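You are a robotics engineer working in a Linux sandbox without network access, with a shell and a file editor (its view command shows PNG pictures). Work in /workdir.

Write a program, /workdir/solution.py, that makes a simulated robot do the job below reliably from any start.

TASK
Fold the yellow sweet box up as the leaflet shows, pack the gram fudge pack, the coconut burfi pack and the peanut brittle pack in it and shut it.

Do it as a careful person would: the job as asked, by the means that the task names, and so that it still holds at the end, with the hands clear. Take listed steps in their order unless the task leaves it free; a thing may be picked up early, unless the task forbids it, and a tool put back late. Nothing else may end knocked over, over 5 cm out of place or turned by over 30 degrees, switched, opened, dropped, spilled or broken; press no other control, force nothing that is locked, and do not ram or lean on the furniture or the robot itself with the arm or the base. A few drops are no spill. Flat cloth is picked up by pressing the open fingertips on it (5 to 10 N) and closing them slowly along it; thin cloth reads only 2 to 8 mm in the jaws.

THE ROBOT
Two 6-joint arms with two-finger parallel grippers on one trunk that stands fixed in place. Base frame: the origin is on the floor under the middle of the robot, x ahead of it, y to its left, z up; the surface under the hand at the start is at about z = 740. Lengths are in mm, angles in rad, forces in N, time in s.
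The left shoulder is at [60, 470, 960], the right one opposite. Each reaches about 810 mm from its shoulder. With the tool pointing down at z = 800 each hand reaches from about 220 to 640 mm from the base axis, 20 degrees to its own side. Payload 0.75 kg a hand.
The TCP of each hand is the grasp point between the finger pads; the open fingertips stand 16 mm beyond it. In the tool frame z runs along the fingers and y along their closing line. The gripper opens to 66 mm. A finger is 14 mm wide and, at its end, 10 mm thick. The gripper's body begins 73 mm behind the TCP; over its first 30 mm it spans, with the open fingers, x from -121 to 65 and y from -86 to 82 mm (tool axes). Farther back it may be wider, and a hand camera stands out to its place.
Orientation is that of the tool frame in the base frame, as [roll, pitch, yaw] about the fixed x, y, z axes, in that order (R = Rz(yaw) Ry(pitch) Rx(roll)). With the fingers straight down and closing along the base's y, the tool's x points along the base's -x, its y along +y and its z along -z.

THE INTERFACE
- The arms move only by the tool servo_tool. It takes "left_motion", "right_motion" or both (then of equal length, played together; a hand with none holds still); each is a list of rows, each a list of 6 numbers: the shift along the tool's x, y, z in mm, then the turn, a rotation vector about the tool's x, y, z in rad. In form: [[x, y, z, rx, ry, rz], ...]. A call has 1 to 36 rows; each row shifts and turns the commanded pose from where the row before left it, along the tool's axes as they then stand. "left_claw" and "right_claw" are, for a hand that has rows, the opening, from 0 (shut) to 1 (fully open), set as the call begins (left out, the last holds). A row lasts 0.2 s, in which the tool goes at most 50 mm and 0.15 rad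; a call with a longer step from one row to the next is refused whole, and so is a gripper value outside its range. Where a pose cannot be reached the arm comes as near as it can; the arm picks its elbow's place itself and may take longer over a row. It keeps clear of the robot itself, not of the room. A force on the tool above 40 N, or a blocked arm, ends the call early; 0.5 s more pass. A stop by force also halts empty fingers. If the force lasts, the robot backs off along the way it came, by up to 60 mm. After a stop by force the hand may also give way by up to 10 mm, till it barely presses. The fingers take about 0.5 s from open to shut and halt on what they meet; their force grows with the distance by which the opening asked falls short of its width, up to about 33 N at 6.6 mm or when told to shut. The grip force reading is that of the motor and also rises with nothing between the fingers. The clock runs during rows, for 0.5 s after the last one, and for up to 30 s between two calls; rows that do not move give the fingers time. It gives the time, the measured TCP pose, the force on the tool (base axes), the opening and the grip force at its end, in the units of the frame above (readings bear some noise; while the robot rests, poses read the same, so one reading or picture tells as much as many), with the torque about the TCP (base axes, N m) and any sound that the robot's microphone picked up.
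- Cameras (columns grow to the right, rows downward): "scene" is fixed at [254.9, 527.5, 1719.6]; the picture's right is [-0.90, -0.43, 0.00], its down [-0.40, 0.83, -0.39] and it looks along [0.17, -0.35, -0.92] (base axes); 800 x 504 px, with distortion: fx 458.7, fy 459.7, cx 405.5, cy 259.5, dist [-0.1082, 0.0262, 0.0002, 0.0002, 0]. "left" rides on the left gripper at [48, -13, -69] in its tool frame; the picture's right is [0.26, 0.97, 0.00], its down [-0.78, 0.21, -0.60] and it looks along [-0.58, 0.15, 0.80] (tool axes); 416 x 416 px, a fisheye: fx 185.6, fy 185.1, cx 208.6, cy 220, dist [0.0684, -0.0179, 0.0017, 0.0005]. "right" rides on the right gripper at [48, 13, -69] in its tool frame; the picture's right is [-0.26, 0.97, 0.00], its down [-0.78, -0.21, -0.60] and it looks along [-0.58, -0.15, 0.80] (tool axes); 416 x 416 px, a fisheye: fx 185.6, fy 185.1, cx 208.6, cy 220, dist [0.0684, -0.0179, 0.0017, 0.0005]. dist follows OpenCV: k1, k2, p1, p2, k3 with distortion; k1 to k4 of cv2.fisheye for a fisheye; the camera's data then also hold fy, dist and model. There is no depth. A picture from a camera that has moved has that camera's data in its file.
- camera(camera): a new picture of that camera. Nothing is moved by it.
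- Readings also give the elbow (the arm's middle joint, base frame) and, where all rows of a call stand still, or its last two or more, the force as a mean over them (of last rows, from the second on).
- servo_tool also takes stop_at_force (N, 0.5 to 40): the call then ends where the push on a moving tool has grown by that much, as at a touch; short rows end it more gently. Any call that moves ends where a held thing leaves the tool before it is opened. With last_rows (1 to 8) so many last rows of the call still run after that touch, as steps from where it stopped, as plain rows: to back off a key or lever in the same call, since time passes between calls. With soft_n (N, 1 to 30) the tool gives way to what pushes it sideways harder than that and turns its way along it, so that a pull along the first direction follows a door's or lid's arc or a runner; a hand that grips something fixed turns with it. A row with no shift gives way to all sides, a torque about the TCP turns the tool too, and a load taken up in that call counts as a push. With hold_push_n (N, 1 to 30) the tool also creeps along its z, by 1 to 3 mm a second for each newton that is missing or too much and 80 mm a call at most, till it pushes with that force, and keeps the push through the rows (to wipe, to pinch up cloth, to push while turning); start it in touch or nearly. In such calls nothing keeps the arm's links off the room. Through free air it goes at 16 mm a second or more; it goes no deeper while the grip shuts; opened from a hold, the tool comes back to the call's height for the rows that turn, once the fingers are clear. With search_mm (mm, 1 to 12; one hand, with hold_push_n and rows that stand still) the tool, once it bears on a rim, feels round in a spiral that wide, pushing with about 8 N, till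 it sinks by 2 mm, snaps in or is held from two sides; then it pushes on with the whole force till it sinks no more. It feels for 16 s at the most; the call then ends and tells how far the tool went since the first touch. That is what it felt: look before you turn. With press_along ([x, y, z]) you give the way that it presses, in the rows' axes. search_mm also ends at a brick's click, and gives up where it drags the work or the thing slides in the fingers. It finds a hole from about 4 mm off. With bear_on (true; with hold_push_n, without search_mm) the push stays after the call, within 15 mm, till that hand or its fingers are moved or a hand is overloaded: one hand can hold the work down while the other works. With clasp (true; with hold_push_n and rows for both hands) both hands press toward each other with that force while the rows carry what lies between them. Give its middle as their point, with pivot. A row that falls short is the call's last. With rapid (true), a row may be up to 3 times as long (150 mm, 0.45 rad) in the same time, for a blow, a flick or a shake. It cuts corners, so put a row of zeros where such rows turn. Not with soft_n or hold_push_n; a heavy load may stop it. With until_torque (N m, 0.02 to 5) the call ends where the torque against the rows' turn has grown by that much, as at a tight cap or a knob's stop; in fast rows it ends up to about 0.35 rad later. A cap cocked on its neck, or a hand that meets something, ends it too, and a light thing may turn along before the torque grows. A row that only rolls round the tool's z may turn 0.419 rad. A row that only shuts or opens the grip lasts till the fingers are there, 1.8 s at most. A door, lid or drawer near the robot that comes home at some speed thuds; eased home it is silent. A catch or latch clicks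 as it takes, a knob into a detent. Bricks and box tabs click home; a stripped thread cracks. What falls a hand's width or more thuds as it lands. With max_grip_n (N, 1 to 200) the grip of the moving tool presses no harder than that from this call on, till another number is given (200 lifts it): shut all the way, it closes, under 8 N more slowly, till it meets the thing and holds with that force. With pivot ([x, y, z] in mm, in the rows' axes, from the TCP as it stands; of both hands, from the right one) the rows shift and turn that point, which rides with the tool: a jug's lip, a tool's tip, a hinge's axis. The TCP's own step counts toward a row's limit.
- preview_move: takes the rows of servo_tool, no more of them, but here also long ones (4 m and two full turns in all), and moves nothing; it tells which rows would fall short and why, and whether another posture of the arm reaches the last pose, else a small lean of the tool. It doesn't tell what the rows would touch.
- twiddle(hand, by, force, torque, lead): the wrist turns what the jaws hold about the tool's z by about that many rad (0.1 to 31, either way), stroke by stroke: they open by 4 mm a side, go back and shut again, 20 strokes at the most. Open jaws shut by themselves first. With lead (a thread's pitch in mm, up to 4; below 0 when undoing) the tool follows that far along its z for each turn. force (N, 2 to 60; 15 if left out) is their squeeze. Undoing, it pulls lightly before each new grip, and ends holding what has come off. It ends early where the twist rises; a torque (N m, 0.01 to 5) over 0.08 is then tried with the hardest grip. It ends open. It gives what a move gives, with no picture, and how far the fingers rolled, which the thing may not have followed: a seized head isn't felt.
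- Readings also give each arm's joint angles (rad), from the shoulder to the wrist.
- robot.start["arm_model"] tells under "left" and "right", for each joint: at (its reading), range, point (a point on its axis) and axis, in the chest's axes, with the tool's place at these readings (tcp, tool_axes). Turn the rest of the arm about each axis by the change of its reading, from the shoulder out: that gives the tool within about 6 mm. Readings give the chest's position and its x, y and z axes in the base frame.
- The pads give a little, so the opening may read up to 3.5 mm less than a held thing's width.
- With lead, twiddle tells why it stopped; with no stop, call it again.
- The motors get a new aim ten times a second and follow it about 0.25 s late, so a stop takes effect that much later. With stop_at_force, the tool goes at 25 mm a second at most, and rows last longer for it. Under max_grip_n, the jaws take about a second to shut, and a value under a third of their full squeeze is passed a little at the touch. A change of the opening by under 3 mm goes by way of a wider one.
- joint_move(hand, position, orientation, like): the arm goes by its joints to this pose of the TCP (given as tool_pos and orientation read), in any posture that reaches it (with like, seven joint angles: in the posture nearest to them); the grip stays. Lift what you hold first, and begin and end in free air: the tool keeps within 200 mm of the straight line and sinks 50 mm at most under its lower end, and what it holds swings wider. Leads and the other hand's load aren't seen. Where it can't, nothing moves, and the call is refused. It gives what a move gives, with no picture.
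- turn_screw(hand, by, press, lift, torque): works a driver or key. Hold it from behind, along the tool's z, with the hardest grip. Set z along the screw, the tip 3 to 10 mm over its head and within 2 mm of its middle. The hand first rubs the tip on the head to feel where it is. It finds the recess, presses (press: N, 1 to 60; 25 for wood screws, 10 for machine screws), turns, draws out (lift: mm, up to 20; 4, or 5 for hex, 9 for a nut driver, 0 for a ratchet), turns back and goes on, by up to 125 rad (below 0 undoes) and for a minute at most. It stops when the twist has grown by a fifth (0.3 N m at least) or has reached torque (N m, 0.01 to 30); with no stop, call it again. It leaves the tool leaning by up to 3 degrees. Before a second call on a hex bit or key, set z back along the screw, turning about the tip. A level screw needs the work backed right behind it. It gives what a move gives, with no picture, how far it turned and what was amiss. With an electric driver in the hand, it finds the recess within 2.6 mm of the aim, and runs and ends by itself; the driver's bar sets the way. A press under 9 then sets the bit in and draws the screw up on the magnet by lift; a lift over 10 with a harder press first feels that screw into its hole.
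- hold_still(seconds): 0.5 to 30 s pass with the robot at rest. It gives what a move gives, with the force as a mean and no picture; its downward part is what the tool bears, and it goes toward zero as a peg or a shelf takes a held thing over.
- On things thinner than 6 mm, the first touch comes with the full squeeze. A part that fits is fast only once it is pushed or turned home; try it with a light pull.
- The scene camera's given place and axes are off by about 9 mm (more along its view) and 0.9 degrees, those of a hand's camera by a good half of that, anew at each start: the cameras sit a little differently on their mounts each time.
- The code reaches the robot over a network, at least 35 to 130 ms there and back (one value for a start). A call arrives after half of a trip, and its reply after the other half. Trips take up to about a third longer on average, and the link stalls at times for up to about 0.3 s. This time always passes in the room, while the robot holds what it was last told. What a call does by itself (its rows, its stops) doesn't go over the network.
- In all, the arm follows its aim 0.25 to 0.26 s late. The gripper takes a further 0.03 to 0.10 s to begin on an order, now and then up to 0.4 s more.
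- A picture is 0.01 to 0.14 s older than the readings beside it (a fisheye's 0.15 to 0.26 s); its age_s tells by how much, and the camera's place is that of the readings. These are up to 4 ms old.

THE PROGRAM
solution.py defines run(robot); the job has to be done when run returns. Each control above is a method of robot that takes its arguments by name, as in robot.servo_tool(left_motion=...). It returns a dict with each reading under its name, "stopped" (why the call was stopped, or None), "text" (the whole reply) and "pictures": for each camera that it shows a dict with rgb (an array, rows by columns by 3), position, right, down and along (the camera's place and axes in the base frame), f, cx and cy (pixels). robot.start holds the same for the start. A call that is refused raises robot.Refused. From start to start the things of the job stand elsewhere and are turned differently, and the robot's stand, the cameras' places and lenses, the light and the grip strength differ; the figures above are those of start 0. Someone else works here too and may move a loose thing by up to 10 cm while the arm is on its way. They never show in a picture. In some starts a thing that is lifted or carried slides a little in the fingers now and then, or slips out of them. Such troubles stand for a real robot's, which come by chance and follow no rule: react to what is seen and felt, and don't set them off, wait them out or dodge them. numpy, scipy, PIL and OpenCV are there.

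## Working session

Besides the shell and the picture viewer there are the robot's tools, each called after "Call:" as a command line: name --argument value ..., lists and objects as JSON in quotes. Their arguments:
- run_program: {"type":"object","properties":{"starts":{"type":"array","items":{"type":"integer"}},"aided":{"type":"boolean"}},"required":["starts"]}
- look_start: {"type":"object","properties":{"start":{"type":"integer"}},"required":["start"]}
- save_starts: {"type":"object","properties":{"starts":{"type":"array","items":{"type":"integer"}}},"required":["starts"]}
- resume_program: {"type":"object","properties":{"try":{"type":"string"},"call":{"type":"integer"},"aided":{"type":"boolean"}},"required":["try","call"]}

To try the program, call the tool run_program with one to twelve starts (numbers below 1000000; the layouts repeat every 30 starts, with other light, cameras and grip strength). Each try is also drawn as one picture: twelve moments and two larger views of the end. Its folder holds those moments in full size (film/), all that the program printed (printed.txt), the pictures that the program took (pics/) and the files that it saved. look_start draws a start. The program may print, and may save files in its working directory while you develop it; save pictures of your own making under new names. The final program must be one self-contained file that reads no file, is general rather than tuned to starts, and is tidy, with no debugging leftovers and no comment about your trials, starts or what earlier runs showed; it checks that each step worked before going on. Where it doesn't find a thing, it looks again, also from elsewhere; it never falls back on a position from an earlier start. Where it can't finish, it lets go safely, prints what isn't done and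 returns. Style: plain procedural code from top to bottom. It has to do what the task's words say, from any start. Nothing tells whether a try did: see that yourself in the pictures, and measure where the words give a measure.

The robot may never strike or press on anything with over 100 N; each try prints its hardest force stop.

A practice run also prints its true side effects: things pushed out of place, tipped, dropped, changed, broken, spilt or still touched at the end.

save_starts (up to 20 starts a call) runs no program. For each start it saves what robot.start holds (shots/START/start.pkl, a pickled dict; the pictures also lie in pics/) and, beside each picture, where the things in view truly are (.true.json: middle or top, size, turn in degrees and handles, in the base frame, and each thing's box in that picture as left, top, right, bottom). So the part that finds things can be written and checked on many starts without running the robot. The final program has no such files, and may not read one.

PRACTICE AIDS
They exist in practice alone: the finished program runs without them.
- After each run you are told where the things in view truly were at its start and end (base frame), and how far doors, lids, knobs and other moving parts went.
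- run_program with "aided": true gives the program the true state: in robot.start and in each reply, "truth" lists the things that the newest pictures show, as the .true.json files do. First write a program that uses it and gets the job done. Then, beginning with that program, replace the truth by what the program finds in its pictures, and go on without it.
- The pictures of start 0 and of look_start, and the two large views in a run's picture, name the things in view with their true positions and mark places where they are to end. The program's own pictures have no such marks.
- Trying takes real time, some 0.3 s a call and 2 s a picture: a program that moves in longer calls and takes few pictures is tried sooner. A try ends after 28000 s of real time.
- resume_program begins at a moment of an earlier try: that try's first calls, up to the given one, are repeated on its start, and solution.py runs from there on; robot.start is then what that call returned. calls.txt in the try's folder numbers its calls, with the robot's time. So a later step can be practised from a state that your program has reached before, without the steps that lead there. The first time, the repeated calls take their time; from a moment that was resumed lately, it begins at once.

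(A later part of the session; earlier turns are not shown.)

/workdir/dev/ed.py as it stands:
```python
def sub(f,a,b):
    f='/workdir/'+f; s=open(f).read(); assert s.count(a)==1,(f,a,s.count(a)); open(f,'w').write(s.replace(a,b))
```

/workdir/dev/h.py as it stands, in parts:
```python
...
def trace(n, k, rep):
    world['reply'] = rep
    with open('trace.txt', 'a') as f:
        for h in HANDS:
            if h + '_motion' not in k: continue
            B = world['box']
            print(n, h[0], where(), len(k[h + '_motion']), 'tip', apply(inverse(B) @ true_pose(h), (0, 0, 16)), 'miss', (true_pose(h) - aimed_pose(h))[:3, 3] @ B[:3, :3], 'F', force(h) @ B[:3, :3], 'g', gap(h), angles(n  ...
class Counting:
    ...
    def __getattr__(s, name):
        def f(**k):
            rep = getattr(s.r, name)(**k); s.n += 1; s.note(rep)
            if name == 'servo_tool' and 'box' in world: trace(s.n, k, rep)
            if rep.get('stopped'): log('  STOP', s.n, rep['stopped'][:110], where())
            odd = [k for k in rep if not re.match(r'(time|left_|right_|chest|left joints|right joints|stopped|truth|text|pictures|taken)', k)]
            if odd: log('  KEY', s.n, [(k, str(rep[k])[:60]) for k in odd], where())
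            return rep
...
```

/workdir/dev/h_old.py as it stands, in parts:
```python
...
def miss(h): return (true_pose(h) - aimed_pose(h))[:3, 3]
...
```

```bash
cd /workdir; cat runs/060_start10/log.txt | cut -c1-200;  cat runs/060_start21/log.txt | cut -c1-200
```

```text
cal {'left': 9, 'scene': 1, 'right': 6} cpu 6 L [ 0.7  0.2 -0.4  0.6 -0.2 -3. ] R [ 0.   0.3  0.1 -2.3  2.   2.4]
place [264.3 288.5 -78. ] true [264.0, 292.0, 741.0] -77.0
  pack01 c58 find_packs gram (500 92 173) ERR 2 2 -0 z 753 tilt 0
  pack02 c58 find_packs coconut (487 16 167) ERR 1 0 -1 z 753 tilt 0
  pack03 c58 find_packs peanut (476 -58 170) ERR 2 0 -2 z 753 tilt 0
01 c66 t119  (265 288 -78)  A 0.99 ERR 0 -0 -0
02 c95 t160 slide_toward (314 357 -86)  A 0.99 ERR 0 1 0
03 c109 t178 hold_box (312 353 -85)  A 0.99 ERR 0 0 -0
04 c128 t216 lift_wing (314 350 -86) lw=27 A 0.99 ERR 0 1 -0
05 c145 t250 overfold_back_wall (314 350 -86) lw=8 A 0.99 ERR 1 1 -0
06 c166 t292 lift_wing (317 349 -87) lw=37 A 0.98 ERR 1 1 -0
07 c194 t360 overfold_back_wall (315 349 -87) b=90 lbe=-39 lw=-3 rbe=-40 A 0.99 ERR 1 0 0
08 c225 t407 slide_toward (437 373 -105) b=90 lbe=-40 lw=-4 rbe=-39 A 0.98 ERR 1 1 0
09 c254 t445 slide_toward (453 367 -110) b=90 lbe=-40 lw=-3 rbe=-39 A 0.98 ERR -0 0 0
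10 c268 t464 hold_box (452 362 -110) b=90 lbe=-40 lw=-4 rbe=-40 A 0.98 ERR 1 0 0
11 c289 t500 lift_front_wall (457 359 -111) f=23 b=90 lbe=-40 lw=-4 rbe=-39 A 0.98 ERR 0 -0 -0
12 c303 t539 overfold_front_wall (462 357 -112) f=92 b=90 lfe=-24 lbe=-39 lw=-4 rfe=-24 rbe=-39 A 0.98 ERR 0 -1 -0
13 c317 t591 fold_in (456 359 -111) f=91 b=84 lfe=-24 lbe=98 lw=-6 rfe=-24 rbe=-40 A 0.98 ERR 0 0 0
14 c331 t640 fold_in (466 356 -113) f=77 b=87 lfe=94 lbe=98 lw=-6 rfe=-23 rbe=-38 A 0.98 ERR 1 0 0
15 c350 t677 lift_flap (466 356 -113) f=80 b=87 li=29 lfe=94 lbe=98 lw=-6 rfe=-24 rbe=-38 A 0.98 ERR 1 -0 -0
16 c363 t718 curl_flap (466 356 -113) f=82 b=87 li=34 lfe=94 lbe=98 lw=-6 rfe=-23 rbe=-38 A 0.98 ERR 1 -0 -0 li=34/40
17 c376 t757 curl_flap (466 356 -113) f=81 b=87 li=36 lfe=94 lbe=98 lw=-6 rfe=-24 rbe=-37 A 0.98 ERR 1 -0 -0
18 c389 t798 curl_flap (466 356 -113) f=81 b=87 li=38 lfe=94 lbe=98 lw=-6 rfe=-23 rbe=-38 A 0.98 ERR 1 -0 -0
END c397 t817 f=81 b=86 li=42 lfe=94 lbe=97 lw=-6 rfe=-22 rbe=-39 | box [465, 365, 741] yaw -112 tilt 0
cal {'scene': 1, 'right': 6, 'left': 9} cpu 7 L [ 0.  -0.  -0.  -0.1  0.3  0. ] R [ 0.4  0.6 -0.3 -1.7  0.2 -1.8]
place [ 283.5  322.3 -106.3] true [284.0, 322.0, 741.0] -106.0
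  pack01 c58 find_packs gram (404 -15 78) ERR 3 -1 -0 z 753 tilt 0
  pack02 c58 find_packs coconut (476 -35 73) ERR 3 -1 0 z 753 tilt 0
  pack03 c58 find_packs peanut (550 -53 76) ERR 4 0 -0 z 753 tilt 0
01 c66 t118  (284 322 -106)  A 0.98 ERR 0 -1 0
02 c93 t157 slide_toward (294 326 -102)  A 0.98 ERR 1 -0 0
03 c114 t189 slide_toward (329 315 -100)  A 0.98 ERR 0 -0 -0
04 c142 t229 slide_toward (321 330 -89)  A 0.98 ERR 1 0 0
05 c155 t246 hold_box (320 327 -89)  A 0.98 ERR 0 0 0
06 c176 t285 lift_wing (323 323 -90) lw=28 A 0.98 ERR 0 0 0
07 c204 t353 overfold_back_wall (324 323 -91) b=92 lbe=-43 lw=-7 rbe=-42 A 0.98 ERR 0 1 1
08 c234 t397 slide_toward (425 321 -88) b=90 lbe=-43 lw=-6 rbe=-42 A 0.98 ERR -0 0 0
09 c263 t434 slide_toward (438 315 -87) b=90 lbe=-43 lw=-6 rbe=-42 A 0.97 ERR 0 1 0
10 c276 t452 hold_box (436 312 -87) b=90 lbe=-42 lw=-6 rbe=-42 A 0.98 ERR 0 0 0
11 c297 t487 lift_front_wall (453 311 -91) f=20 b=89 lbe=-41 lw=-6 rbe=-41 A 0.97 ERR 1 1 1
12 c311 t524 overfold_front_wall (455 311 -92) f=92 b=89 lfe=-21 lbe=-42 lw=-6 rfe=-21 rbe=-42 A 0.96 ERR 0 0 1
13 c327 t579 fold_in (454 311 -91) f=92 b=85 lfe=-22 lbe=93 lw=-6 rfe=-22 rbe=-41 A 0.96 ERR 0 0 0
14 c343 t631 fold_in (462 311 -93) f=76 b=86 lfe=94 lbe=92 lw=-7 rfe=-22 rbe=-40 A 0.97 ERR 2 1 1
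15 c364 t669 lift_flap (462 310 -93) f=77 b=86 li=7 lfe=94 lbe=92 lw=-7 rfe=-22 rbe=-41 A 0.97 ERR 1 1 0 li=7/1
16 c385 t708 lift_flap (463 309 -93) f=80 b=86 li=26 lfe=94 lbe=92 lw=-6 rfe=-22 rbe=-41 A 0.97 ERR 1 0 0
17 c399 t747 curl_flap (463 309 -93) f=82 b=87 lo=46 li=38 lfe=95 lbe=91 lw=-6 rfe=-22 rbe=-41 A 0.95 ERR 2 0 0
18 c412 t770 nudge_front_wall (462 310 -93) f=92 b=86 lo=46 li=38 lfe=95 lbe=93 lw=-6 rfe=-21 rbe=-42 A 0.95 ERR 1 0 0
19 c433 t814 crease_wall_top (462 310 -93) f=92 b=86 lo=52 lt=8 li=62 lfe=95 lbe=93 lw=-6 rfe=-20 rbe=-42 A 0.96 ERR 0 1 0 lt=8/36 li=62/34
  STOP 443 stopped in row 2 (left hand): the held thing left the tool; the commanded pose is now the measured one fold_side>roll_side
  STOP 447 stopped in row 2 (left hand): the held thing left the tool; the commanded pose is now the measured one fold_side>roll_side
20 c469 t879 roll_side (466 311 -94) f=89 b=88 lo=51 lt=67 li=41 lfe=98 lbe=93 lw=-7 rfe=-21 rbe=-42 A 0.96 ERR 0 0 1 lt=67/54 li=41/56 lfe=98/89
21 c491 t922 crease_wall_top (466 310 -94) f=88 b=88 lo=50 lt=34 li=76 lfe=96 lbe=93 lw=-7 rfe=-21 rbe=-42 A 0.96 ERR 1 1 0 lt=34/51 li=76/56
  STOP 504 stopped in row 2 (left hand): the held thing left the tool; the commanded pose is now the measured one fold_side>roll_side
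  STOP 506 stopped in row 1 (left hand): the held thing left the tool; the commanded pose is now the measured one fold_side>roll_side
22 c527 t986 roll_side (468 310 -94) f=88 b=87 lo=51 lt=30 li=82 lfe=102 lbe=100 lw=-7 rfe=-21 rbe=-43 A 0.96 ERR 1 1 0 lt=30/53 li=82/59
23 c550 t1029 crease_wall_top (468 311 -94) f=88 b=87 lo=50 lt=32 li=80 lfe=97 lbe=95 lw=-7 rfe=-20 rbe=-42 A 0.96 ERR 1 1 0 lt=32/49 li=80/59
  STOP 561 stopped in row 2 (left hand): the held thing left the tool; the commanded pose is now the measured one fold_side>roll_side
  STOP 564 stopped in row 2 (left hand): the held thing left the tool; the commanded pose is now the measured one fold_side>roll_side
  STOP 566 stopped in row 1 (left hand): the held thing left the tool; the commanded pose is now the measured one fold_side>roll_side
  KEY 574 [('heard', 'click, click')] fold_side>roll_side
  STOP 576 stopped in row 3 (left hand): the force on the tool passed its limit at 40 N (the readings are from after the  fold_side>roll_side
  KEY 576 [('stops so far', '1, the hardest at 40 N')] fold_side>roll_side
  KEY 577 [('stops so far', '1, the hardest at 40 N')] fold_side>roll_side>recover
  KEY 578 [('stops so far', '1, the hardest at 40 N')] fold_side>roll_side>press
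  KEY 579 [('stops so far', '1, the hardest at 40 N')] fold_side>roll_side>set_grip
  KEY 580 [('stops so far', '1, the hardest at 40 N')] fold_side>roll_side
  KEY 581 [('stops so far', '1, the hardest at 40 N')] fold_side>roll_side>observe>look_round>stand_by>swing
  KEY 582 [('stops so far', '1, the hardest at 40 N')] fold_side>roll_side>observe>look_round>swing
  KEY 583 [('stops so far', '1, the hardest at 40 N')] fold_side>roll_side>observe>look_round>look>pause
  KEY 585 [('stops so far', '1, the hardest at 40 N')] fold_side>roll_side>observe>look_round>swing
  KEY 586 [('stops so far', '1, the hardest at 40 N')] fold_side>roll_side>observe>look_round>look>pause
  KEY 588 [('stops so far', '1, the hardest at 40 N')] fold_side>roll_side>observe>look_round>stand_by>swing
24 c588 t1092 roll_side (468 309 -94) f=88 b=88 lid=-3 lo=89 lt=81 li=107 lfe=95 lbe=91 lw=-7 rfe=-21 rbe=-42 A 0.96 ERR 1 0 0 lfe=95/90
  KEY 589 [('stops so far', '1, the hardest at 40 N')] fold_side>seat_side>set_down>swing
  KEY 590 [('stops so far', '1, the hardest at 40 N')] fold_side>seat_side>set_down
  KEY 591 [('stops so far', '1, the hardest at 40 N')] fold_side>seat_side>set_down>settle
  KEY 592 [('stops so far', '1, the hardest at 40 N')] fold_side>seat_side>set_down>settle
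  KEY 593 [('stops so far', '1, the hardest at 40 N')] fold_side>seat_side>set_down
  KEY 594 [('stops so far', '1, the hardest at 40 N')] fold_side>seat_side>set_down>press
  KEY 595 [('stops so far', '1, the hardest at 40 N')] fold_side>seat_side>let_up>press
  KEY 596 [('stops so far', '1, the hardest at 40 N')] fold_side>seat_side>let_up
  KEY 597 [('stops so far', '1, the hardest at 40 N')] fold_side>seat_side>observe>look_round>stand_by>swing
  KEY 598 [('stops so far', '1, the hardest at 40 N')] fold_side>seat_side>observe>look_round>swing
  KEY 599 [('stops so far', '1, the hardest at 40 N')] fold_side>seat_side>observe>look_round>look>pause
  KEY 601 [('stops so far', '1, the hardest at 40 N')] fold_side>seat_side>observe>look_round>swing
  KEY 602 [('stops so far', '1, the hardest at 40 N')] fold_side>seat_side>observe>look_round>look>pause
  KEY 604 [('stops so far', '1, the hardest at 40 N')] fold_side>seat_side>observe>look_round>stand_by>swing
25 c604 t1120 seat_side (467 310 -94) f=89 b=88 lid=-4 lo=89 lt=90 li=92 lfe=94 lbe=91 lw=-7 rfe=-21 rbe=-42 A 0.96 ERR 1 1 1
  KEY 605 [('stops so far', '1, the hardest at 40 N')] fold_side>fold_in>swing
  KEY 606 [('stops so far', '1, the hardest at 40 N')] fold_side>fold_in>swing
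  KEY 607 [('stops so far', '1, the hardest at 40 N')] fold_side>fold_in
  KEY 608 [('stops so far', '1, the hardest at 40 N')] fold_side>fold_in
  KEY 609 [('stops so far', '1, the hardest at 40 N')] fold_side>fold_in
  KEY 610 [('stops so far', '1, the hardest at 40 N')] fold_side>fold_in>pause
  KEY 611 [('stops so far', '1, the hardest at 40 N')] fold_side>fold_in
  KEY 612 [('stops so far', '1, the hardest at 40 N')] fold_side>fold_in>observe>look_round>stand_by>swing
  KEY 613 [('stops so far', '1, the hardest at 40 N')] fold_side>fold_in>observe>look_round>swing
  KEY 614 [('stops so far', '1, the hardest at 40 N')] fold_side>fold_in>observe>look_round>look>pause
  KEY 616 [('stops so far', '1, the hardest at 40 N')] fold_side>fold_in>observe>look_round>swing
  KEY 617 [('stops so far', '1, the hardest at 40 N')] fold_side>fold_in>observe>look_round>look>pause
  KEY 619 [('stops so far', '1, the hardest at 40 N')] fold_side>fold_in>observe>look_round>stand_by>swing
26 c619 t1172 fold_in (467 310 -94) f=89 b=90 lid=-4 lw=95 rfe=-21 rbe=-42 A 0.96 ERR 1 0 0
  KEY 620 [('stops so far', '1, the hardest at 40 N')] turn_box>let_go_of_box>let_up>press
  KEY 621 [('stops so far', '1, the hardest at 40 N')] turn_box>let_go_of_box>let_up
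  KEY 622 [('stops so far', '1, the hardest at 40 N')] turn_box>park>swing
  KEY 623 [('stops so far', '1, the hardest at 40 N')] turn_box>carry_box>swing
  KEY 624 [('stops so far', '1, the hardest at 40 N')] turn_box>carry_box
  KEY 625 [('stops so far', '1, the hardest at 40 N')] turn_box>carry_box>settle
  KEY 626 [('stops so far', '1, the hardest at 40 N')] turn_box>carry_box
  KEY 627 [('stops so far', '1, the hardest at 40 N')] turn_box>carry_box>set_grip
  KEY 628 [('stops so far', '1, the hardest at 40 N')] turn_box>carry_box
  KEY 629 [('stops so far', '1, the hardest at 40 N')] turn_box>carry_box
  KEY 630 [('stops so far', '1, the hardest at 40 N')] turn_box>carry_box>settle
  KEY 631 [('stops so far', '1, the hardest at 40 N')] turn_box>carry_box>settle
  KEY 632 [('stops so far', '1, the hardest at 40 N')] turn_box>carry_box>settle
  KEY 633 [('stops so far', '1, the hardest at 40 N')] turn_box>carry_box>set_grip
  KEY 634 [('stops so far', '1, the hardest at 40 N')] turn_box>carry_box
  KEY 635 [('stops so far', '1, the hardest at 40 N')] turn_box>carry_box>observe>look_round>stand_by>swing
  KEY 636 [('stops so far', '1, the hardest at 40 N')] turn_box>carry_box>observe>look_round>swing
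  KEY 637 [('stops so far', '1, the hardest at 40 N')] turn_box>carry_box>observe>look_round>look>pause
  KEY 639 [('stops so far', '1, the hardest at 40 N')] turn_box>carry_box>observe>look_round>swing
  KEY 640 [('stops so far', '1, the hardest at 40 N')] turn_box>carry_box>observe>look_round>look>pause
  KEY 642 [('stops so far', '1, the hardest at 40 N')] turn_box>carry_box>observe>look_round>stand_by>swing
27 c642 t1222 carry_box (359 210 65) f=90 b=91 lid=-4 lw=81 rfe=-19 rbe=-45 A 0.97 ERR 1 1 0 lt=86/93 lw=81/94
  KEY 643 [('stops so far', '1, the hardest at 40 N')] fold_side>hold_box>hold_corner>set_down>swing
  KEY 644 [('stops so far', '1, the hardest at 40 N')] fold_side>hold_box>hold_corner>set_down
  KEY 645 [('stops so far', '1, the hardest at 40 N')] fold_side>hold_box>hold_corner>set_down>settle
  KEY 646 [('stops so far', '1, the hardest at 40 N')] fold_side>hold_box>hold_corner>set_down>settle
  KEY 647 [('stops so far', '1, the hardest at 40 N')] fold_side>hold_box>hold_corner>set_down
  KEY 648 [('stops so far', '1, the hardest at 40 N')] fold_side>hold_box>hold_corner>set_down>press
  KEY 649 [('stops so far', '1, the hardest at 40 N')] fold_side>hold_box>hold_corner
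  KEY 650 [('stops so far', '1, the hardest at 40 N')] fold_side>hold_box>observe>look_round>stand_by>swing
  KEY 651 [('stops so far', '1, the hardest at 40 N')] fold_side>hold_box>observe>look_round>swing
  KEY 652 [('stops so far', '1, the hardest at 40 N')] fold_side>hold_box>observe>look_round>look>pause
  KEY 654 [('stops so far', '1, the hardest at 40 N')] fold_side>hold_box>observe>look_round>swing
  KEY 655 [('stops so far', '1, the hardest at 40 N')] fold_side>hold_box>observe>look_round>look>pause
  KEY 657 [('stops so far', '1, the hardest at 40 N')] fold_side>hold_box>observe>look_round>stand_by>swing
28 c657 t1243 hold_box (357 209 65) f=89 b=93 lid=-7 lw=78 rfe=-18 rbe=-46 A 0.97 ERR 0 0 0 lt=86/96 li=92/85 lw=78/94
  KEY 658 [('stops so far', '1, the hardest at 40 N')] fold_side>fold_in>swing
  KEY 659 [('stops so far', '1, the hardest at 40 N')] fold_side>fold_in
  KEY 660 [('stops so far', '1, the hardest at 40 N')] fold_side>fold_in
  KEY 661 [('stops so far', '1, the hardest at 40 N')] fold_side>fold_in
  KEY 662 [('stops so far', '1, the hardest at 40 N')] fold_side>fold_in>pause
  KEY 663 [('stops so far', '1, the hardest at 40 N')] fold_side>fold_in
  KEY 664 [('stops so far', '1, the hardest at 40 N')] fold_side>fold_in>observe>look_round>stand_by>swing
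  KEY 665 [('stops so far', '1, the hardest at 40 N')] fold_side>fold_in>observe>look_round>stand_by>swing
  KEY 666 [('stops so far', '1, the hardest at 40 N')] fold_side>fold_in>observe>look_round>swing
  KEY 667 [('stops so far', '1, the hardest at 40 N')] fold_side>fold_in>observe>look_round>look>pause
  KEY 669 [('stops so far', '1, the hardest at 40 N')] fold_side>fold_in>observe>look_round>swing
  KEY 670 [('stops so far', '1, the hardest at 40 N')] fold_side>fold_in>observe>look_round>look>pause
  KEY 672 [('stops so far', '1, the hardest at 40 N')] fold_side>fold_in>observe>look_round>stand_by>swing
29 c672 t1294 fold_in (359 207 65) f=89 b=91 lid=-3 lw=77 rfe=-20 rbe=91 A 0.97 ERR 0 1 -0 lt=86/96 li=92/84 lw=77/94
  KEY 673 [('stops so far', '1, the hardest at 40 N')] fold_side>fold_in>swing
  KEY 674 [('stops so far', '1, the hardest at 40 N')] fold_side>fold_in
  KEY 675 [('stops so far', '1, the hardest at 40 N')] fold_side>fold_in
  KEY 676 [('stops so far', '1, the hardest at 40 N')] fold_side>fold_in
  KEY 677 [('stops so far', '1, the hardest at 40 N')] fold_side>fold_in>pause
  KEY 678 [('stops so far', '1, the hardest at 40 N')] fold_side>fold_in
  KEY 679 [('stops so far', '1, the hardest at 40 N')] fold_side>fold_in>observe>look_round>stand_by>swing
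  KEY 680 [('stops so far', '1, the hardest at 40 N')] fold_side>fold_in>observe>look_round>swing
  KEY 681 [('stops so far', '1, the hardest at 40 N')] fold_side>fold_in>observe>look_round>look>pause
  KEY 683 [('stops so far', '1, the hardest at 40 N')] fold_side>fold_in>observe>look_round>swing
  KEY 684 [('stops so far', '1, the hardest at 40 N')] fold_side>fold_in>observe>look_round>look>pause
  KEY 686 [('stops so far', '1, the hardest at 40 N')] fold_side>fold_in>observe>look_round>stand_by>swing
30 c686 t1343 fold_in (360 206 64) f=86 b=91 lw=78 rfe=98 rbe=91 A 0.96 ERR 0 1 0 lt=86/96 li=92/84 lw=78/94
  KEY 687 [('stops so far', '1, the hardest at 40 N')] fold_side>lift_flap>crease_up>lift_edge>set_down>swing
  KEY 688 [('stops so far', '1, the hardest at 40 N')] fold_side>lift_flap>crease_up>lift_edge>set_down
  KEY 689 [('stops so far', '1, the hardest at 40 N')] fold_side>lift_flap>crease_up>lift_edge>set_down>settle
  KEY 690 [('stops so far', '1, the hardest at 40 N')] fold_side>lift_flap>crease_up>lift_edge>set_down
  KEY 691 [('stops so far', '1, the hardest at 40 N')] fold_side>lift_flap>crease_up>lift_edge>set_down>press
  KEY 692 [('stops so far', '1, the hardest at 40 N')] fold_side>lift_flap>crease_up>lift_edge>press
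  KEY 693 [('stops so far', '1, the hardest at 40 N')] fold_side>lift_flap>crease_up>lift_edge
  KEY 694 [('stops so far', '1, the hardest at 40 N')] fold_side>lift_flap>crease_up>lift_edge
  KEY 695 [('stops so far', '1, the hardest at 40 N')] fold_side>lift_flap>crease_up>pause
  KEY 696 [('stops so far', '1, the hardest at 40 N')] fold_side>lift_flap>crease_up
  KEY 697 [('stops so far', '1, the hardest at 40 N')] fold_side>lift_flap>crease_up
  KEY 698 [('stops so far', '1, the hardest at 40 N')] fold_side>lift_flap>observe>look_round>stand_by>swing
  KEY 699 [('stops so far', '1, the hardest at 40 N')] fold_side>lift_flap>observe>look_round>swing
  KEY 700 [('stops so far', '1, the hardest at 40 N')] fold_side>lift_flap>observe>look_round>look>pause
  KEY 702 [('stops so far', '1, the hardest at 40 N')] fold_side>lift_flap>observe>look_round>swing
  KEY 703 [('stops so far', '1, the hardest at 40 N')] fold_side>lift_flap>observe>look_round>look>pause
  KEY 705 [('stops so far', '1, the hardest at 40 N')] fold_side>lift_flap>observe>look_round>stand_by>swing
31 c705 t1378 lift_flap (360 206 64) f=86 b=91 lw=79 rfe=99 rbe=92 A 0.97 ERR 0 0 0 lt=86/96 li=92/84 lw=79/94
  KEY 706 [('stops so far', '1, the hardest at 40 N')] fold_side>lift_flap>crease_up>lift_edge>set_down>swing
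  KEY 707 [('stops so far', '1, the hardest at 40 N')] fold_side>lift_flap>crease_up>lift_edge>set_down
  KEY 708 [('stops so far', '1, the hardest at 40 N')] fold_side>lift_flap>crease_up>lift_edge>set_down>settle
  KEY 709 [('stops so far', '1, the hardest at 40 N')] fold_side>lift_flap>crease_up>lift_edge>set_down>settle
  KEY 710 [('stops so far', '1, the hardest at 40 N')] fold_side>lift_flap>crease_up>lift_edge>set_down>settle
  KEY 711 [('stops so far', '1, the hardest at 40 N')] fold_side>lift_flap>crease_up>lift_edge>set_down
  KEY 712 [('stops so far', '1, the hardest at 40 N')] fold_side>lift_flap>crease_up>lift_edge>set_down>press
  KEY 713 [('stops so far', '1, the hardest at 40 N')] fold_side>lift_flap>crease_up>lift_edge>press
  KEY 714 [('stops so far', '1, the hardest at 40 N')] fold_side>lift_flap>crease_up>lift_edge
  KEY 715 [('stops so far', '1, the hardest at 40 N')] fold_side>lift_flap>crease_up>lift_edge
  KEY 716 [('stops so far', '1, the hardest at 40 N')] fold_side>lift_flap>crease_up>pause
  KEY 717 [('stops so far', '1, the hardest at 40 N')] fold_side>lift_flap>crease_up
  KEY 718 [('stops so far', '1, the hardest at 40 N')] fold_side>lift_flap>crease_up
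  KEY 719 [('stops so far', '1, the hardest at 40 N')] fold_side>lift_flap>observe>look_round>stand_by>swing
  KEY 720 [('stops so far', '1, the hardest at 40 N')] fold_side>lift_flap>observe>look_round>swing
  KEY 721 [('stops so far', '1, the hardest at 40 N')] fold_side>lift_flap>observe>look_round>look>pause
  KEY 723 [('stops so far', '1, the hardest at 40 N')] fold_side>lift_flap>observe>look_round>swing
  KEY 724 [('stops so far', '1, the hardest at 40 N')] fold_side>lift_flap>observe>look_round>look>pause
  KEY 726 [('stops so far', '1, the hardest at 40 N')] fold_side>lift_flap>observe>look_round>stand_by>swing
32 c726 t1419 lift_flap (360 206 64) f=86 b=91 lw=79 rfe=98 rbe=92 A 0.96 ERR 2 1 0 lt=86/96 li=92/84 lw=79/94
  KEY 727 [('stops so far', '1, the hardest at 40 N')] fold_side>lift_flap>crease_up>lift_edge>set_down>swing
  KEY 728 [('stops so far', '1, the hardest at 40 N')] fold_side>lift_flap>crease_up>lift_edge>set_down
  KEY 729 [('stops so far', '1, the hardest at 40 N')] fold_side>lift_flap>crease_up>lift_edge>set_down>settle
  KEY 730 [('stops so far', '1, the hardest at 40 N')] fold_side>lift_flap>crease_up>lift_edge>set_down>settle
  KEY 731 [('stops so far', '1, the hardest at 40 N')] fold_side>lift_flap>crease_up>lift_edge>set_down>settle
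  KEY 732 [('stops so far', '1, the hardest at 40 N')] fold_side>lift_flap>crease_up>lift_edge>set_down
  KEY 733 [('stops so far', '1, the hardest at 40 N')] fold_side>lift_flap>crease_up>lift_edge>set_down>press
  KEY 734 [('stops so far', '1, the hardest at 40 N')] fold_side>lift_flap>crease_up>lift_edge>press
  KEY 735 [('stops so far', '1, the hardest at 40 N')] fold_side>lift_flap>crease_up>lift_edge
  KEY 736 [('stops so far', '1, the hardest at 40 N')] fold_side>lift_flap>crease_up>lift_edge
  KEY 737 [('stops so far', '1, the hardest at 40 N')] fold_side>lift_flap>crease_up>pause
  KEY 738 [('stops so far', '1, the hardest at 40 N')] fold_side>lift_flap>crease_up
  KEY 739 [('stops so far', '1, the hardest at 40 N')] fold_side>lift_flap>crease_up
  KEY 740 [('stops so far', '1, the hardest at 40 N')] fold_side>lift_flap>observe>look_round>stand_by>swing
  KEY 741 [('stops so far', '1, the hardest at 40 N')] fold_side>lift_flap>observe>look_round>swing
  KEY 742 [('stops so far', '1, the hardest at 40 N')] fold_side>lift_flap>observe>look_round>look>pause
  KEY 744 [('stops so far', '1, the hardest at 40 N')] fold_side>lift_flap>observe>look_round>swing
  KEY 745 [('stops so far', '1, the hardest at 40 N')] fold_side>lift_flap>observe>look_round>look>pause
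  KEY 747 [('stops so far', '1, the hardest at 40 N')] fold_side>lift_flap>observe>look_round>stand_by>swing
33 c747 t1458 lift_flap (360 205 64) f=86 b=91 lid=-3 lw=79 ro=3 rfe=100 rbe=92 A 0.97 ERR 1 0 0 lt=86/96 li=92/84 lw=79/94
  KEY 748 [('stops so far', '1, the hardest at 40 N')] fold_side>lift_flap>crease_up>lift_edge>set_down>swing
  KEY 749 [('stops so far', '1, the hardest at 40 N')] fold_side>lift_flap>crease_up>lift_edge>set_down
  KEY 750 [('stops so far', '1, the hardest at 40 N')] fold_side>lift_flap>crease_up>lift_edge>set_down>settle
  KEY 751 [('stops so far', '1, the hardest at 40 N')] fold_side>lift_flap>crease_up>lift_edge>set_down
  KEY 752 [('stops so far', '1, the hardest at 40 N')] fold_side>lift_flap>crease_up>lift_edge>set_down>press
  KEY 753 [('stops so far', '1, the hardest at 40 N')] fold_side>lift_flap>crease_up>lift_edge>press
  KEY 754 [('stops so far', '1, the hardest at 40 N')] fold_side>lift_flap>crease_up>lift_edge
  KEY 755 [('stops so far', '1, the hardest at 40 N')] fold_side>lift_flap>crease_up>lift_edge
  KEY 756 [('stops so far', '1, the hardest at 40 N')] fold_side>lift_flap>crease_up>pause
  KEY 757 [('stops so far', '1, the hardest at 40 N')] fold_side>lift_flap>crease_up
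  KEY 758 [('stops so far', '1, the hardest at 40 N')] fold_side>lift_flap>crease_up
  KEY 759 [('stops so far', '1, the hardest at 40 N')] fold_side>lift_flap>observe>look_round>stand_by>swing
  KEY 760 [('stops so far', '1, the hardest at 40 N')] fold_side>lift_flap>observe>look_round>swing
  KEY 761 [('stops so far', '1, the hardest at 40 N')] fold_side>lift_flap>observe>look_round>look>pause
  KEY 763 [('stops so far', '1, the hardest at 40 N')] fold_side>lift_flap>observe>look_round>swing
  KEY 764 [('stops so far', '1, the hardest at 40 N')] fold_side>lift_flap>observe>look_round>look>pause
  KEY 766 [('stops so far', '1, the hardest at 40 N')] fold_side>lift_flap>observe>look_round>stand_by>swing
34 c766 t1497 lift_flap (360 204 64) f=86 b=91 lid=-3 lw=79 ro=4 rfe=97 rbe=92 A 0.97 ERR 1 -0 0 lt=85/96 li=92/84 lw=79/94
  KEY 767 [('stops so far', '1, the hardest at 40 N')] clear_hands>press
  KEY 768 [('stops so far', '1, the hardest at 40 N')] clear_hands>set_grip
  KEY 769 [('stops so far', '1, the hardest at 40 N')] clear_hands
  KEY 770 [('stops so far', '1, the hardest at 40 N')] clear_hands>park>swing
  KEY 771 [('stops so far', '1, the hardest at 40 N')] clear_hands>press
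  KEY 772 [('stops so far', '1, the hardest at 40 N')] clear_hands>set_grip
  KEY 773 [('stops so far', '1, the hardest at 40 N')] clear_hands
  KEY 774 [('stops so far', '1, the hardest at 40 N')] clear_hands>park>swing
END c774 t1516 f=85 b=91 lid=-4 lo=90 lt=96 li=84 lfe=90 lbe=90 lw=88 rfe=98 rbe=91 | box [355, 203, 741] yaw 62 tilt 0
```

```bash
cd /workdir; python3 - <<'EOF'
exec(open('dev/ed.py').read())
sub('dev/h.py',"|stopped|truth|text|pictures|taken)'","|stopped|truth|text|pictures|taken|stops so far)'")
sub('dev/h.py',"rep['stopped'][:110]","re.sub(r'stopped in |the commanded.*|\\(the readings.*','',rep['stopped'])[:110]")
EOF
cat > tr <<'EOF'
#!/bin/bash
# tr RUNDIR FROM TO [WIDTH]
awk -v a=$2 -v b=$3 '$1>=a && $1<=b' /workdir/runs/$1/trace.txt | grep -v 'observe' | sed -E 's/  */ /g; s/\[ /[/g; s/ \]/]/g; s/ [a-z_>]*>([a-z_]*) / \1 /; s/\.0,/,/g; s/\.0\]/]/g' | cut -c1-${4:-170}
EOF
./tr 060_start0 306 358; echo; ./tr 060_start0 621 667
```

```text
306 l swing 8 tip [-252.5 -9.2 68.4] miss [4.6 0.8 -1.3] F [2.5 -8.2 2.4] g 0.0 lfe=90 lw=-9 rfe=-19 rbe=-38 | box [453, 314, 742] yaw -91 tilt 0
307 l set_down 3 tip [-255.1 -8.9 9.2] miss [3.4 1. -1.5] F [-0.2 2. 3.8] g 0.0 lfe=90 lbe=93 rfe=-19 rbe=-38 | box [453, 314, 742] yaw -91 tilt 0
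308 l settle 1 tip [-258.5 -10.3 8.7] miss [0.2 -0.3 -2.] F [-0.4 3.4 -7.6] g 0.0 lfe=90 lbe=93 rfe=-19 rbe=-37 | box [453, 314, 742] yaw -91 tilt 0
309 l settle 1 tip [-258.6 -9.1 12.3] miss [0.1 0.9 1.6] F [0.7 -1.2 -6.9] g 0.0 lfe=90 lbe=93 rfe=-19 rbe=-37 | box [453, 314, 742] yaw -91 tilt 0
310 l settle 1 tip [-258.5 -9.9 10.9] miss [0.2 0. 0.2] F [-0.7 2.7 2.9] g 0.0 lfe=90 lbe=93 rfe=-19 rbe=-37 | box [453, 314, 742] yaw -91 tilt 0
311 l set_down 2 tip [-258.7 -10.3 5.4] miss [0.1 -0.4 0.7] F [-0.5 2.5 3.7] g 0.0 lfe=90 lbe=93 rfe=-19 rbe=-37 | box [453, 314, 742] yaw -91 tilt 0
312 l press 2 tip [-258.3 -11.3 3.8] miss [0.4 -1.3 -0.9] F [-0.4 -1. 1.5] g 0.0 lfe=90 lbe=93 rfe=-19 rbe=-37 | box [453, 314, 742] yaw -91 tilt 0
313 l press 3 tip [-252.1 -11.4 2.7] miss [6.4 -1.4 -2.] F [-15.2 1.3 1.2] g 0.0 lfe=90 lbe=93 rfe=-19 rbe=-37 | box [452, 314, 742] yaw -91 tilt 0
314 l lift_edge 4 tip [-251.8 -9.8 7.1] miss [-1.3 0. 2.6] F [-21.7 7.1 -4.8] g 0.0 li=3 lfe=90 lbe=93 rfe=-19 rbe=-37 | box [453, 314, 742] yaw -91 tilt 0
315 l lift_edge 28 tip [-192.6 -8.7 65.2] miss [23.1 1.3 0.5] F [-2.2 8.4 -5.] g 0.0 lfe=90 lbe=93 lw=-9 rfe=-19 rbe=-37 | box [453, 314, 742] yaw -91 tilt 0
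317 l crease_up 5 tip [-265.5 -13. 66.] miss [0.4 -3. -1.8] F [3. -8.7 -0.5] g 0.0 lfe=90 rfe=-19 rbe=-37 | box [453, 314, 742] yaw -91 tilt 0
318 l crease_up 4 tip [-268.5 -12.8 156.1] miss [-2.5 -2.8 -1.6] F [-0.1 -0. -4.8] g 0.0 lw=-9 rfe=-19 rbe=-37 | box [453, 314, 742] yaw -91 tilt 0
327 l swing 8 tip [-255. -11.1 65.3] miss [3.3 -1.1 -0.6] F [1.2 -7. 1.3] g 0.0 lfe=90 lbe=93 rfe=-19 rbe=-37 | box [453, 314, 742] yaw -91 tilt 0
328 l set_down 3 tip [-256.4 -9.2 6.4] miss [2.1 0.8 -0.4] F [-0.2 2.4 3.1] g 0.0 lfe=90 lbe=93 rfe=-19 rbe=-37 | box [453, 314, 742] yaw -91 tilt 0
329 l settle 1 tip [-257.8 -9.8 6.1] miss [1. 0.2 -0.7] F [-4. 9.6 -5.] g 0.0 lfe=90 lbe=93 rfe=-19 rbe=-37 | box [453, 314, 742] yaw -91 tilt 0
330 l settle 1 tip [-257.9 -9.4 6.7] miss [0.9 0.5 -0.1] F [0.1 1.5 -6.5] g 0.0 lfe=90 lbe=93 rfe=-19 rbe=-37 | box [453, 314, 742] yaw -91 tilt 0
331 l set_down 2 tip [-258.1 -8.3 1.2] miss [0.6 1.5 0.4] F [-0.3 -0.4 4.2] g 0.0 lfe=90 lbe=93 rfe=-19 rbe=-37 | box [453, 314, 742] yaw -91 tilt 0
332 l press 2 tip [-258. -8.7 0.1] miss [0.7 1.1 -0.7] F [0.3 4.5 7.9] g 0.0 lfe=90 lbe=93 rfe=-19 rbe=-37 | box [453, 314, 742] yaw -91 tilt 0
333 l press 2 tip [-254.9 -8.4 0.4] miss [3.6 1.4 -0.5] F [-14.9 2.5 9.7] g 0.0 lfe=90 lbe=93 rfe=-19 rbe=-37 | box [453, 314, 742] yaw -91 tilt 0
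334 l lift_edge 4 tip [-252.4 -8.7 2.4] miss [-1.9 1.1 1.6] F [-23.4 8.5 -5.1] g 0.0 lfe=90 lbe=93 rfe=-19 rbe=-37 | box [453, 314, 741] yaw -91 tilt 0
335 l lift_edge 28 tip [-193.3 -9.2 59.5] miss [23.8 0.9 -2.4] F [-3.1 5.5 -6.2] g 0.0 lfe=90 lbe=93 lw=-9 rfe=-19 rbe=-37 | box [454, 314, 741] yaw -91 tilt 0
337 l crease_up 5 tip [-265.4 -14.1 59.9] miss [2. -4.1 -3.8] F [3.1 -9. 1.] g 0.0 lfe=90 rfe=-19 rbe=-37 | box [454, 314, 741] yaw -91 tilt 0
338 l crease_up 4 tip [-267.9 -13.1 148.7] miss [-0.4 -3. -5.] F [-0.3 1.6 -6.3] g 0.0 lw=-9 rfe=-19 rbe=-37 | box [454, 314, 741] yaw -91 tilt 0
347 l swing 8 tip [-253.5 -14.5 64.7] miss [5.1 -4.4 -0.3] F [2.9 -7.2 1.7] g 0.0 lfe=90 lbe=93 rfe=-19 rbe=-37 | box [454, 314, 741] yaw -91 tilt 0
348 l set_down 3 tip [-254. -12. 5.2] miss [4.5 -1.9 -0.7] F [-0.9 1.9 2.9] g 0.0 lfe=90 lbe=93 rfe=-19 rbe=-37 | box [454, 314, 741] yaw -91 tilt 0
349 l settle 1 tip [-255.5 -12.7 4.] miss [3. -2.7 -1.9] F [3. -8.2 3.3] g 0.0 lfe=90 lbe=93 rfe=-19 rbe=-37 | box [454, 314, 741] yaw -91 tilt 0
350 l settle 1 tip [-258.9 -9.5 5.9] miss [-0.2 0.6 -0.] F [3. -7.6 2.] g 0.0 lfe=90 lbe=93 rfe=-19 rbe=-37 | box [454, 314, 741] yaw -91 tilt 0
351 l set_down 2 tip [-259.8 -8.8 0.4] miss [-1. 1.2 0.5] F [1.9 -8.8 4.8] g 0.0 lfe=90 lbe=93 rfe=-19 rbe=-37 | box [454, 314, 741] yaw -91 tilt 0
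352 l press 2 tip [-259.8 -8. 0.1] miss [-1.1 2. 0.2] F [-1. 2.4 12.9] g 0.0 lfe=90 lbe=93 rfe=-19 rbe=-37 | box [454, 314, 741] yaw -91 tilt 0
353 l press 2 tip [-252.3 -6.4 0.6] miss [6.3 3.6 0.6] F [-15.2 2.4 11.9] g 0.0 lfe=90 lbe=93 rfe=-19 rbe=-37 | box [454, 314, 741] yaw -91 tilt 0
354 l lift_edge 4 tip [-252. -6.2 1.8] miss [-1.4 3.7 1.8] F [-22. 7. -4.3] g 0.0 lfe=90 lbe=93 rfe=-19 rbe=-37 | box [454, 314, 741] yaw -91 tilt 0
355 l lift_edge 28 tip [-196.7 -4.2 62.9] miss [20.9 5.8 1.6] F [-3.1 8. -5.9] g 0.0 lo=12 lt=13 li=51 lfe=90 lbe=93 lw=-9 rfe=-19 rbe=-37 | box [454, 313, 741] yaw -91 t
357 l crease_up 5 tip [-267.7 -10.3 62.6] miss [0.1 -0.3 -0.3] F [2.6 -9.3 0.9] g 0.0 li=26 lfe=90 rfe=-19 rbe=-37 | box [454, 313, 741] yaw -91 tilt 0
358 l crease_up 4 tip [-270.9 -11.1 153.6] miss [-3. -1. 0.8] F [-0. 0.3 -6.5] g 0.0 li=26 lw=-9 rfe=-19 rbe=-37 | box [454, 313, 741] yaw -91 tilt 0

621 l swing 8 tip [258.9 -9. 70.1] miss [2.2 1.1 -0.9] F [3.5 -9.1 -3.4] g 0.0 f=86 b=91 lid=-5 lo=90 lt=96 li=84 lfe=90 lbe=90 lw=92 | box [359, 203, 742] yaw 65 tilt 1
622 l set_down 3 tip [259.2 -7. 8.7] miss [0.7 2.9 -3.4] F [-1.4 2.6 3.4] g 0.0 f=86 b=91 lid=-5 lo=90 lt=96 li=84 lfe=90 lbe=90 lw=92 | box [359, 203, 742] yaw 65 tilt 1
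623 l settle 1 tip [258.6 -10.8 10.5] miss [0. -0.7 -1.6] F [-0.1 1.1 -6.9] g 0.0 f=86 b=91 lid=-5 lo=90 lt=96 li=84 lfe=90 lbe=90 lw=92 | box [359, 203, 742] yaw 65 tilt
624 l settle 1 tip [259.2 -10.6 13.5] miss [0.6 -0.6 1.4] F [0.5 0.8 -6.7] g 0.0 f=86 b=91 lid=-5 lo=90 lt=96 li=84 lfe=90 lbe=90 lw=92 | box [359, 203, 742] yaw 65 tilt 
625 l settle 1 tip [258.9 -10.9 14.3] miss [0.3 -0.9 2.2] F [2.6 -10.3 -4.9] g 0.0 f=86 b=91 lid=-5 lo=90 lt=96 li=84 lfe=90 lbe=90 lw=92 | box [359, 203, 742] yaw 65 til
626 l set_down 2 tip [258.3 -9.4 7.1] miss [-0.4 0.6 1.] F [-0.2 1.8 3.6] g 0.0 f=86 b=91 lo=90 lt=96 li=84 lfe=90 lbe=90 lw=92 | box [359, 203, 742] yaw 65 tilt 1
627 l press 2 tip [256.8 -9.8 5.5] miss [-1.7 0.2 -0.5] F [-0.3 1.8 2.5] g 0.0 f=86 b=91 lo=90 lt=96 li=84 lfe=90 lbe=90 lw=92 | box [359, 203, 742] yaw 65 tilt 1
628 l press 3 tip [250.9 -9.1 4.3] miss [-7.5 0.8 -1.7] F [12.9 -3.1 0.5] g 0.0 f=86 b=91 lo=90 lt=95 li=85 lfe=90 lbe=90 lw=92 | box [359, 202, 741] yaw 65 tilt 0
629 l lift_edge 4 tip [227.9 -16.1 9.7] miss [-22.3 -5.9 4.] F [1.4 -7.8 -4.5] g 0.0 f=86 b=91 lo=90 lt=95 li=85 lfe=90 lbe=90 lw=92 | box [359, 202, 741] yaw 65 tilt 0
630 l lift_edge 28 tip [191.6 -13.5 67.9] miss [-23.5 -3.3 2.1] F [2.4 -9.8 -4.9] g 0.0 f=86 lo=90 lt=95 li=85 lfe=90 lbe=90 lw=92 rfe=98 | box [359, 202, 741] yaw 65 til
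632 l crease_up 5 tip [265. -8.6 71.3] miss [-0.4 1.4 2.1] F [-3.1 9.4 0.6] g 0.0 f=86 b=91 lid=-5 lo=90 lt=95 li=84 lfe=90 lbe=90 lw=92 | box [359, 202, 741] yaw 65 tilt
633 l crease_up 4 tip [266.3 -7.3 159.4] miss [0.9 2.7 0.2] F [-0.2 -0.1 -6.] g 0.0 f=86 b=91 lid=-5 lo=90 lt=95 li=84 lfe=90 lbe=90 lw=92 rfe=98 | box [359, 202, 741] ya
642 l swing 8 tip [258.3 -9.7 69.8] miss [0.8 0.4 1.] F [2.8 -9.6 -4.1] g 0.0 f=86 b=91 lid=-5 lo=90 lt=95 li=84 lfe=90 lbe=90 lw=92 | box [359, 202, 741] yaw 65 tilt 0
643 l set_down 3 tip [258.2 -8.1 10.4] miss [-0.3 2. 0.6] F [1. -2.5 3.] g 0.0 f=86 b=91 lid=-5 lo=90 lt=95 li=84 lfe=90 lbe=90 lw=92 | box [359, 202, 741] yaw 65 tilt 0
644 l settle 1 tip [258.3 -6.7 7.8] miss [-0.3 3.2 -2.] F [-3.1 8.6 1.4] g 0.0 f=86 b=91 lid=-5 lo=90 lt=95 li=84 lfe=90 lbe=90 lw=92 | box [359, 202, 741] yaw 65 tilt 0
645 l settle 1 tip [258.7 -10.6 9.3] miss [0. -0.6 -0.5] F [-2.5 8. 3.2] g 0.0 f=86 b=91 lid=-5 lo=90 lt=95 li=84 lfe=90 lbe=90 lw=92 | box [359, 202, 741] yaw 65 tilt 0
646 l set_down 2 tip [259.1 -12.1 3.9] miss [0.4 -2.1 0.1] F [-2.6 6.8 4.2] g 0.0 f=86 b=91 lid=-5 lo=90 lt=96 li=84 lfe=90 lbe=90 lw=92 | box [359, 202, 741] yaw 65 tilt
647 l press 2 tip [259.2 -13. 2.5] miss [0.5 -3. -1.3] F [1.3 -2. 3.4] g 0.0 f=86 b=91 lid=-5 lo=90 lt=96 li=84 lfe=90 lbe=90 lw=92 | box [359, 201, 741] yaw 65 tilt 0
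648 l press 3 tip [251.8 -14.2 1.5] miss [-6.6 -4.1 -2.4] F [12.4 0.5 2.1] g 0.0 f=86 b=91 lo=90 lt=95 li=85 lfe=90 lbe=90 lw=92 | box [359, 201, 741] yaw 65 tilt 0
649 l lift_edge 4 tip [250.5 -15.6 7.8] miss [0. -5.3 4.2] F [18.9 -9.7 -3.7] g 0.0 f=86 b=91 lo=90 lt=95 li=85 lfe=90 lbe=90 lw=92 rt=3 ri=3 | box [359, 200, 741] yaw 65
650 l lift_edge 28 tip [196.4 -18.9 70.9] miss [-19.7 -8.6 6.7] F [4.2 -10. 0.3] g 0.0 f=86 b=91 lo=90 lt=95 li=85 lfe=90 lbe=90 lw=92 rt=10 ri=66 | box [359, 199, 741] y
652 l crease_up 5 tip [266.8 -12.3 66.4] miss [0.5 -2.3 -0.5] F [-4.2 9.7 1.1] g 0.0 f=86 b=91 lid=-5 lo=90 lt=95 li=85 lfe=90 lbe=90 lw=92 ri=35 | box [359, 199, 741] ya
653 l crease_up 4 tip [266.8 -11.8 157.6] miss [0.5 -1.7 0.7] F [-1.3 -0.6 -5.4] g 0.0 f=86 b=91 lid=-5 lo=90 lt=95 li=85 lfe=90 lbe=90 lw=92 ri=35 rfe=98 | box [359, 199
662 l swing 7 tip [257.6 -32.6 100.2] miss [1.4 2.5 0.5] F [4.1 -11.9 -2.7] g 0.3 f=86 b=91 lid=-5 lo=90 lt=95 li=84 lfe=90 lbe=90 lw=92 ri=35 | box [359, 199, 741] yaw 6
663 l curl_flap 4 tip [257.9 -34.4 17.1] miss [1.7 0.7 -0.6] F [1.5 -1.2 3.2] g 0.3 f=86 b=91 lid=-5 lo=90 lt=95 li=84 lfe=90 lbe=90 lw=92 ri=35 | box [359, 199, 741] yaw
664 l curl_flap 36 tip [73.6 -35.1 101.4] miss [1.9 0. 0.4] F [-0.2 5.8 3.] g 0.3 f=86 b=91 lo=90 lt=95 li=84 lfe=90 lbe=90 lw=92 rfe=98 rbe=89 | box [359, 199, 741] yaw 
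666 l curl_flap 9 tip [225.2 -31.8 103.7] miss [-0.5 3.4 -1.2] F [0.4 0.8 -5.4] g 0.3 f=86 b=91 lid=-5 lo=90 lt=95 li=84 lfe=90 lbe=90 lw=92 ri=39 | box [359, 199, 741] y
```

```bash
cd /workdir; for r in 060_start21 060_start10 060_start0; do grep -E 'lift_edge' runs/$r/trace.txt | grep -E 'set_down>press|lift_edge>press|lift_edge [0-9]' | sed -E 's/  */ /g; s/\[ /[/g; s/ \]/]/g; s/ l [a-z_]*>([a-z_]*)>[a-z_>]* [0-9]+ / \1 /; s/ miss//; s/ tip//; s/ g .*( (li|ri|lw|f)=[-0-9]+).*/\1/; s/ g .*//; s/ F \[([-0-9.]+) ([-0-9.]+) ([-0-9.]+)\]/ F\1,\2,\3/' | paste - - - - | awk -F'\t' '{split($1,a," "); split($2,b," "); split($3,c," "); split($4,d," "); print a[1],a[2],"z",a[5],"missz",a[8],"|",b[3],b[4],b[5],b[9],"|",c[3],c[4],c[5],c[9],"|",d[3],d[4],d[5],d[10]}'; done
```

```text
162 lift_wing z 0.6] missz 0.1] | [-159.1 206.2 0.6] F-12.3,0.2,5.4 | [-154.7 209.2 0.8] F-14.2,5.7,1.5 | [-124.7 211.7 52.9] lw=56
283 lift_front_wall z 0.7] missz 0.4] | [83.7 -142.7 1.1] F-3.4,-9.9,5.3 | [83.5 -142.1 0.5] F-7.3,-21.8,16.7 | [78.6 -110.1 52.9] f=45
350 lift_flap z 4.6] missz -0.3] | [-252.4 -8.8 4.] F-13.4,-0.,2. | [-251.9 -8.1 6.] F-20.3,8.2,-5.6 | [-191.5 -6.6 66.3] lw=-6
371 lift_flap z 0.5] missz 0.] | [-254.2 -7.9 0.6] F-13.4,-1.5,9.7 | [-252.2 -7.4 1.2] F-22.2,8.6,-5.6 | [-196.1 -5.7 62.] lw=-6
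691 lift_flap z 6.3] missz -2.6] | [235. -12.6 4.4] F-0.1,0.9,3. | [227. -13.5 4.5] F4.2,-10.6,-5.8 | [189.3 -14.1 65.6] lw=94
712 lift_flap z 7.1] missz -1.4] | [236.3 -14.3 5.] F0.6,-0.3,4.3 | [228.8 -14.4 4.2] F2.8,-10.5,-5.2 | [191.2 -15.7 65.6] lw=94
733 lift_flap z 6.8] missz -1.9] | [236.6 -13.1 5.] F0.4,-1.,1.1 | [228.8 -13.6 4.6] F3.6,-10.8,-6.3 | [190.9 -13.6 65.4] lw=94
752 lift_flap z 6.6] missz -3.] | [235.5 -12.8 4.6] F1.2,-0.6,3.4 | [228.5 -12.4 3.3] F3.7,-9.6,-5.7 | [188.9 -14.3 65.1] lw=94
114 lift_wing z -0.1] missz -1.5] | [-162.4 204.7 0.5] F-15.2,3.6,9.2 | [-155.9 205.7 0.7] F-15.5,5.1,-0.5 | [-127.3 209.7 50.8] lw=53
152 lift_wing z 2.2] missz -0.1] | [-156.3 205.5 2.] F-11.5,-4.1,2.9 | [-154.8 206.7 2.3] F-15.8,2.9,0. | [-115.2 206.1 44.8] lw=70
275 lift_front_wall z 0.] missz -0.3] | [85.1 -143.7 0.7] F0.5,-6.4,0.7 | [84.6 -143.2 -0.] F0.4,-17.9,16.1 | [83.2 -116.3 53.4] f=48
336 lift_flap z 0.9] missz -4.9] | [-253.3 -10.3 0.3] F-16.7,0.1,0.8 | [-252.6 -9.6 7.3] F-25.6,8.2,-3.1 | [-192.4 0.2 61.2] lw=-6
119 lift_wing z 0.6] missz 0.6] | [-158.1 203.4 0.7] F-14.9,4.7,8.3 | [-157.7 203.6 0.6] F-17.3,8.3,5.2 | [-122.9 208.6 54.4] lw=58
245 lift_front_wall z 0.6] missz 0.3] | [83.9 -142.1 1.] F-2.5,-6.7,2.6 | [83.3 -140.5 0.7] F-6.4,-15.1,9.2 | [81.1 -106.8 56.8] f=14
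312 lift_flap z 3.8] missz -0.9] | [-252.1 -11.4 2.7] F-15.2,1.3,1.2 | [-251.8 -9.8 7.1] F-21.7,7.1,-4.8 | [-192.6 -8.7 65.2] lw=-9
332 lift_flap z 0.1] missz -0.7] | [-254.9 -8.4 0.4] F-14.9,2.5,9.7 | [-252.4 -8.7 2.4] F-23.4,8.5,-5.1 | [-193.3 -9.2 59.5] lw=-9
352 lift_flap z 0.1] missz 0.2] | [-252.3 -6.4 0.6] F-15.2,2.4,11.9 | [-252. -6.2 1.8] F-22.,7.,-4.3 | [-196.7 -4.2 62.9] lw=-9
627 lift_flap z 5.5] missz -0.5] | [250.9 -9.1 4.3] F12.9,-3.1,0.5 | [227.9 -16.1 9.7] F1.4,-7.8,-4.5 | [191.6 -13.5 67.9] lw=92
647 lift_flap z 2.5] missz -1.3] | [251.8 -14.2 1.5] F12.4,0.5,2.1 | [250.5 -15.6 7.8] F18.9,-9.7,-3.7 | [196.4 -18.9 70.9] ri=66
```

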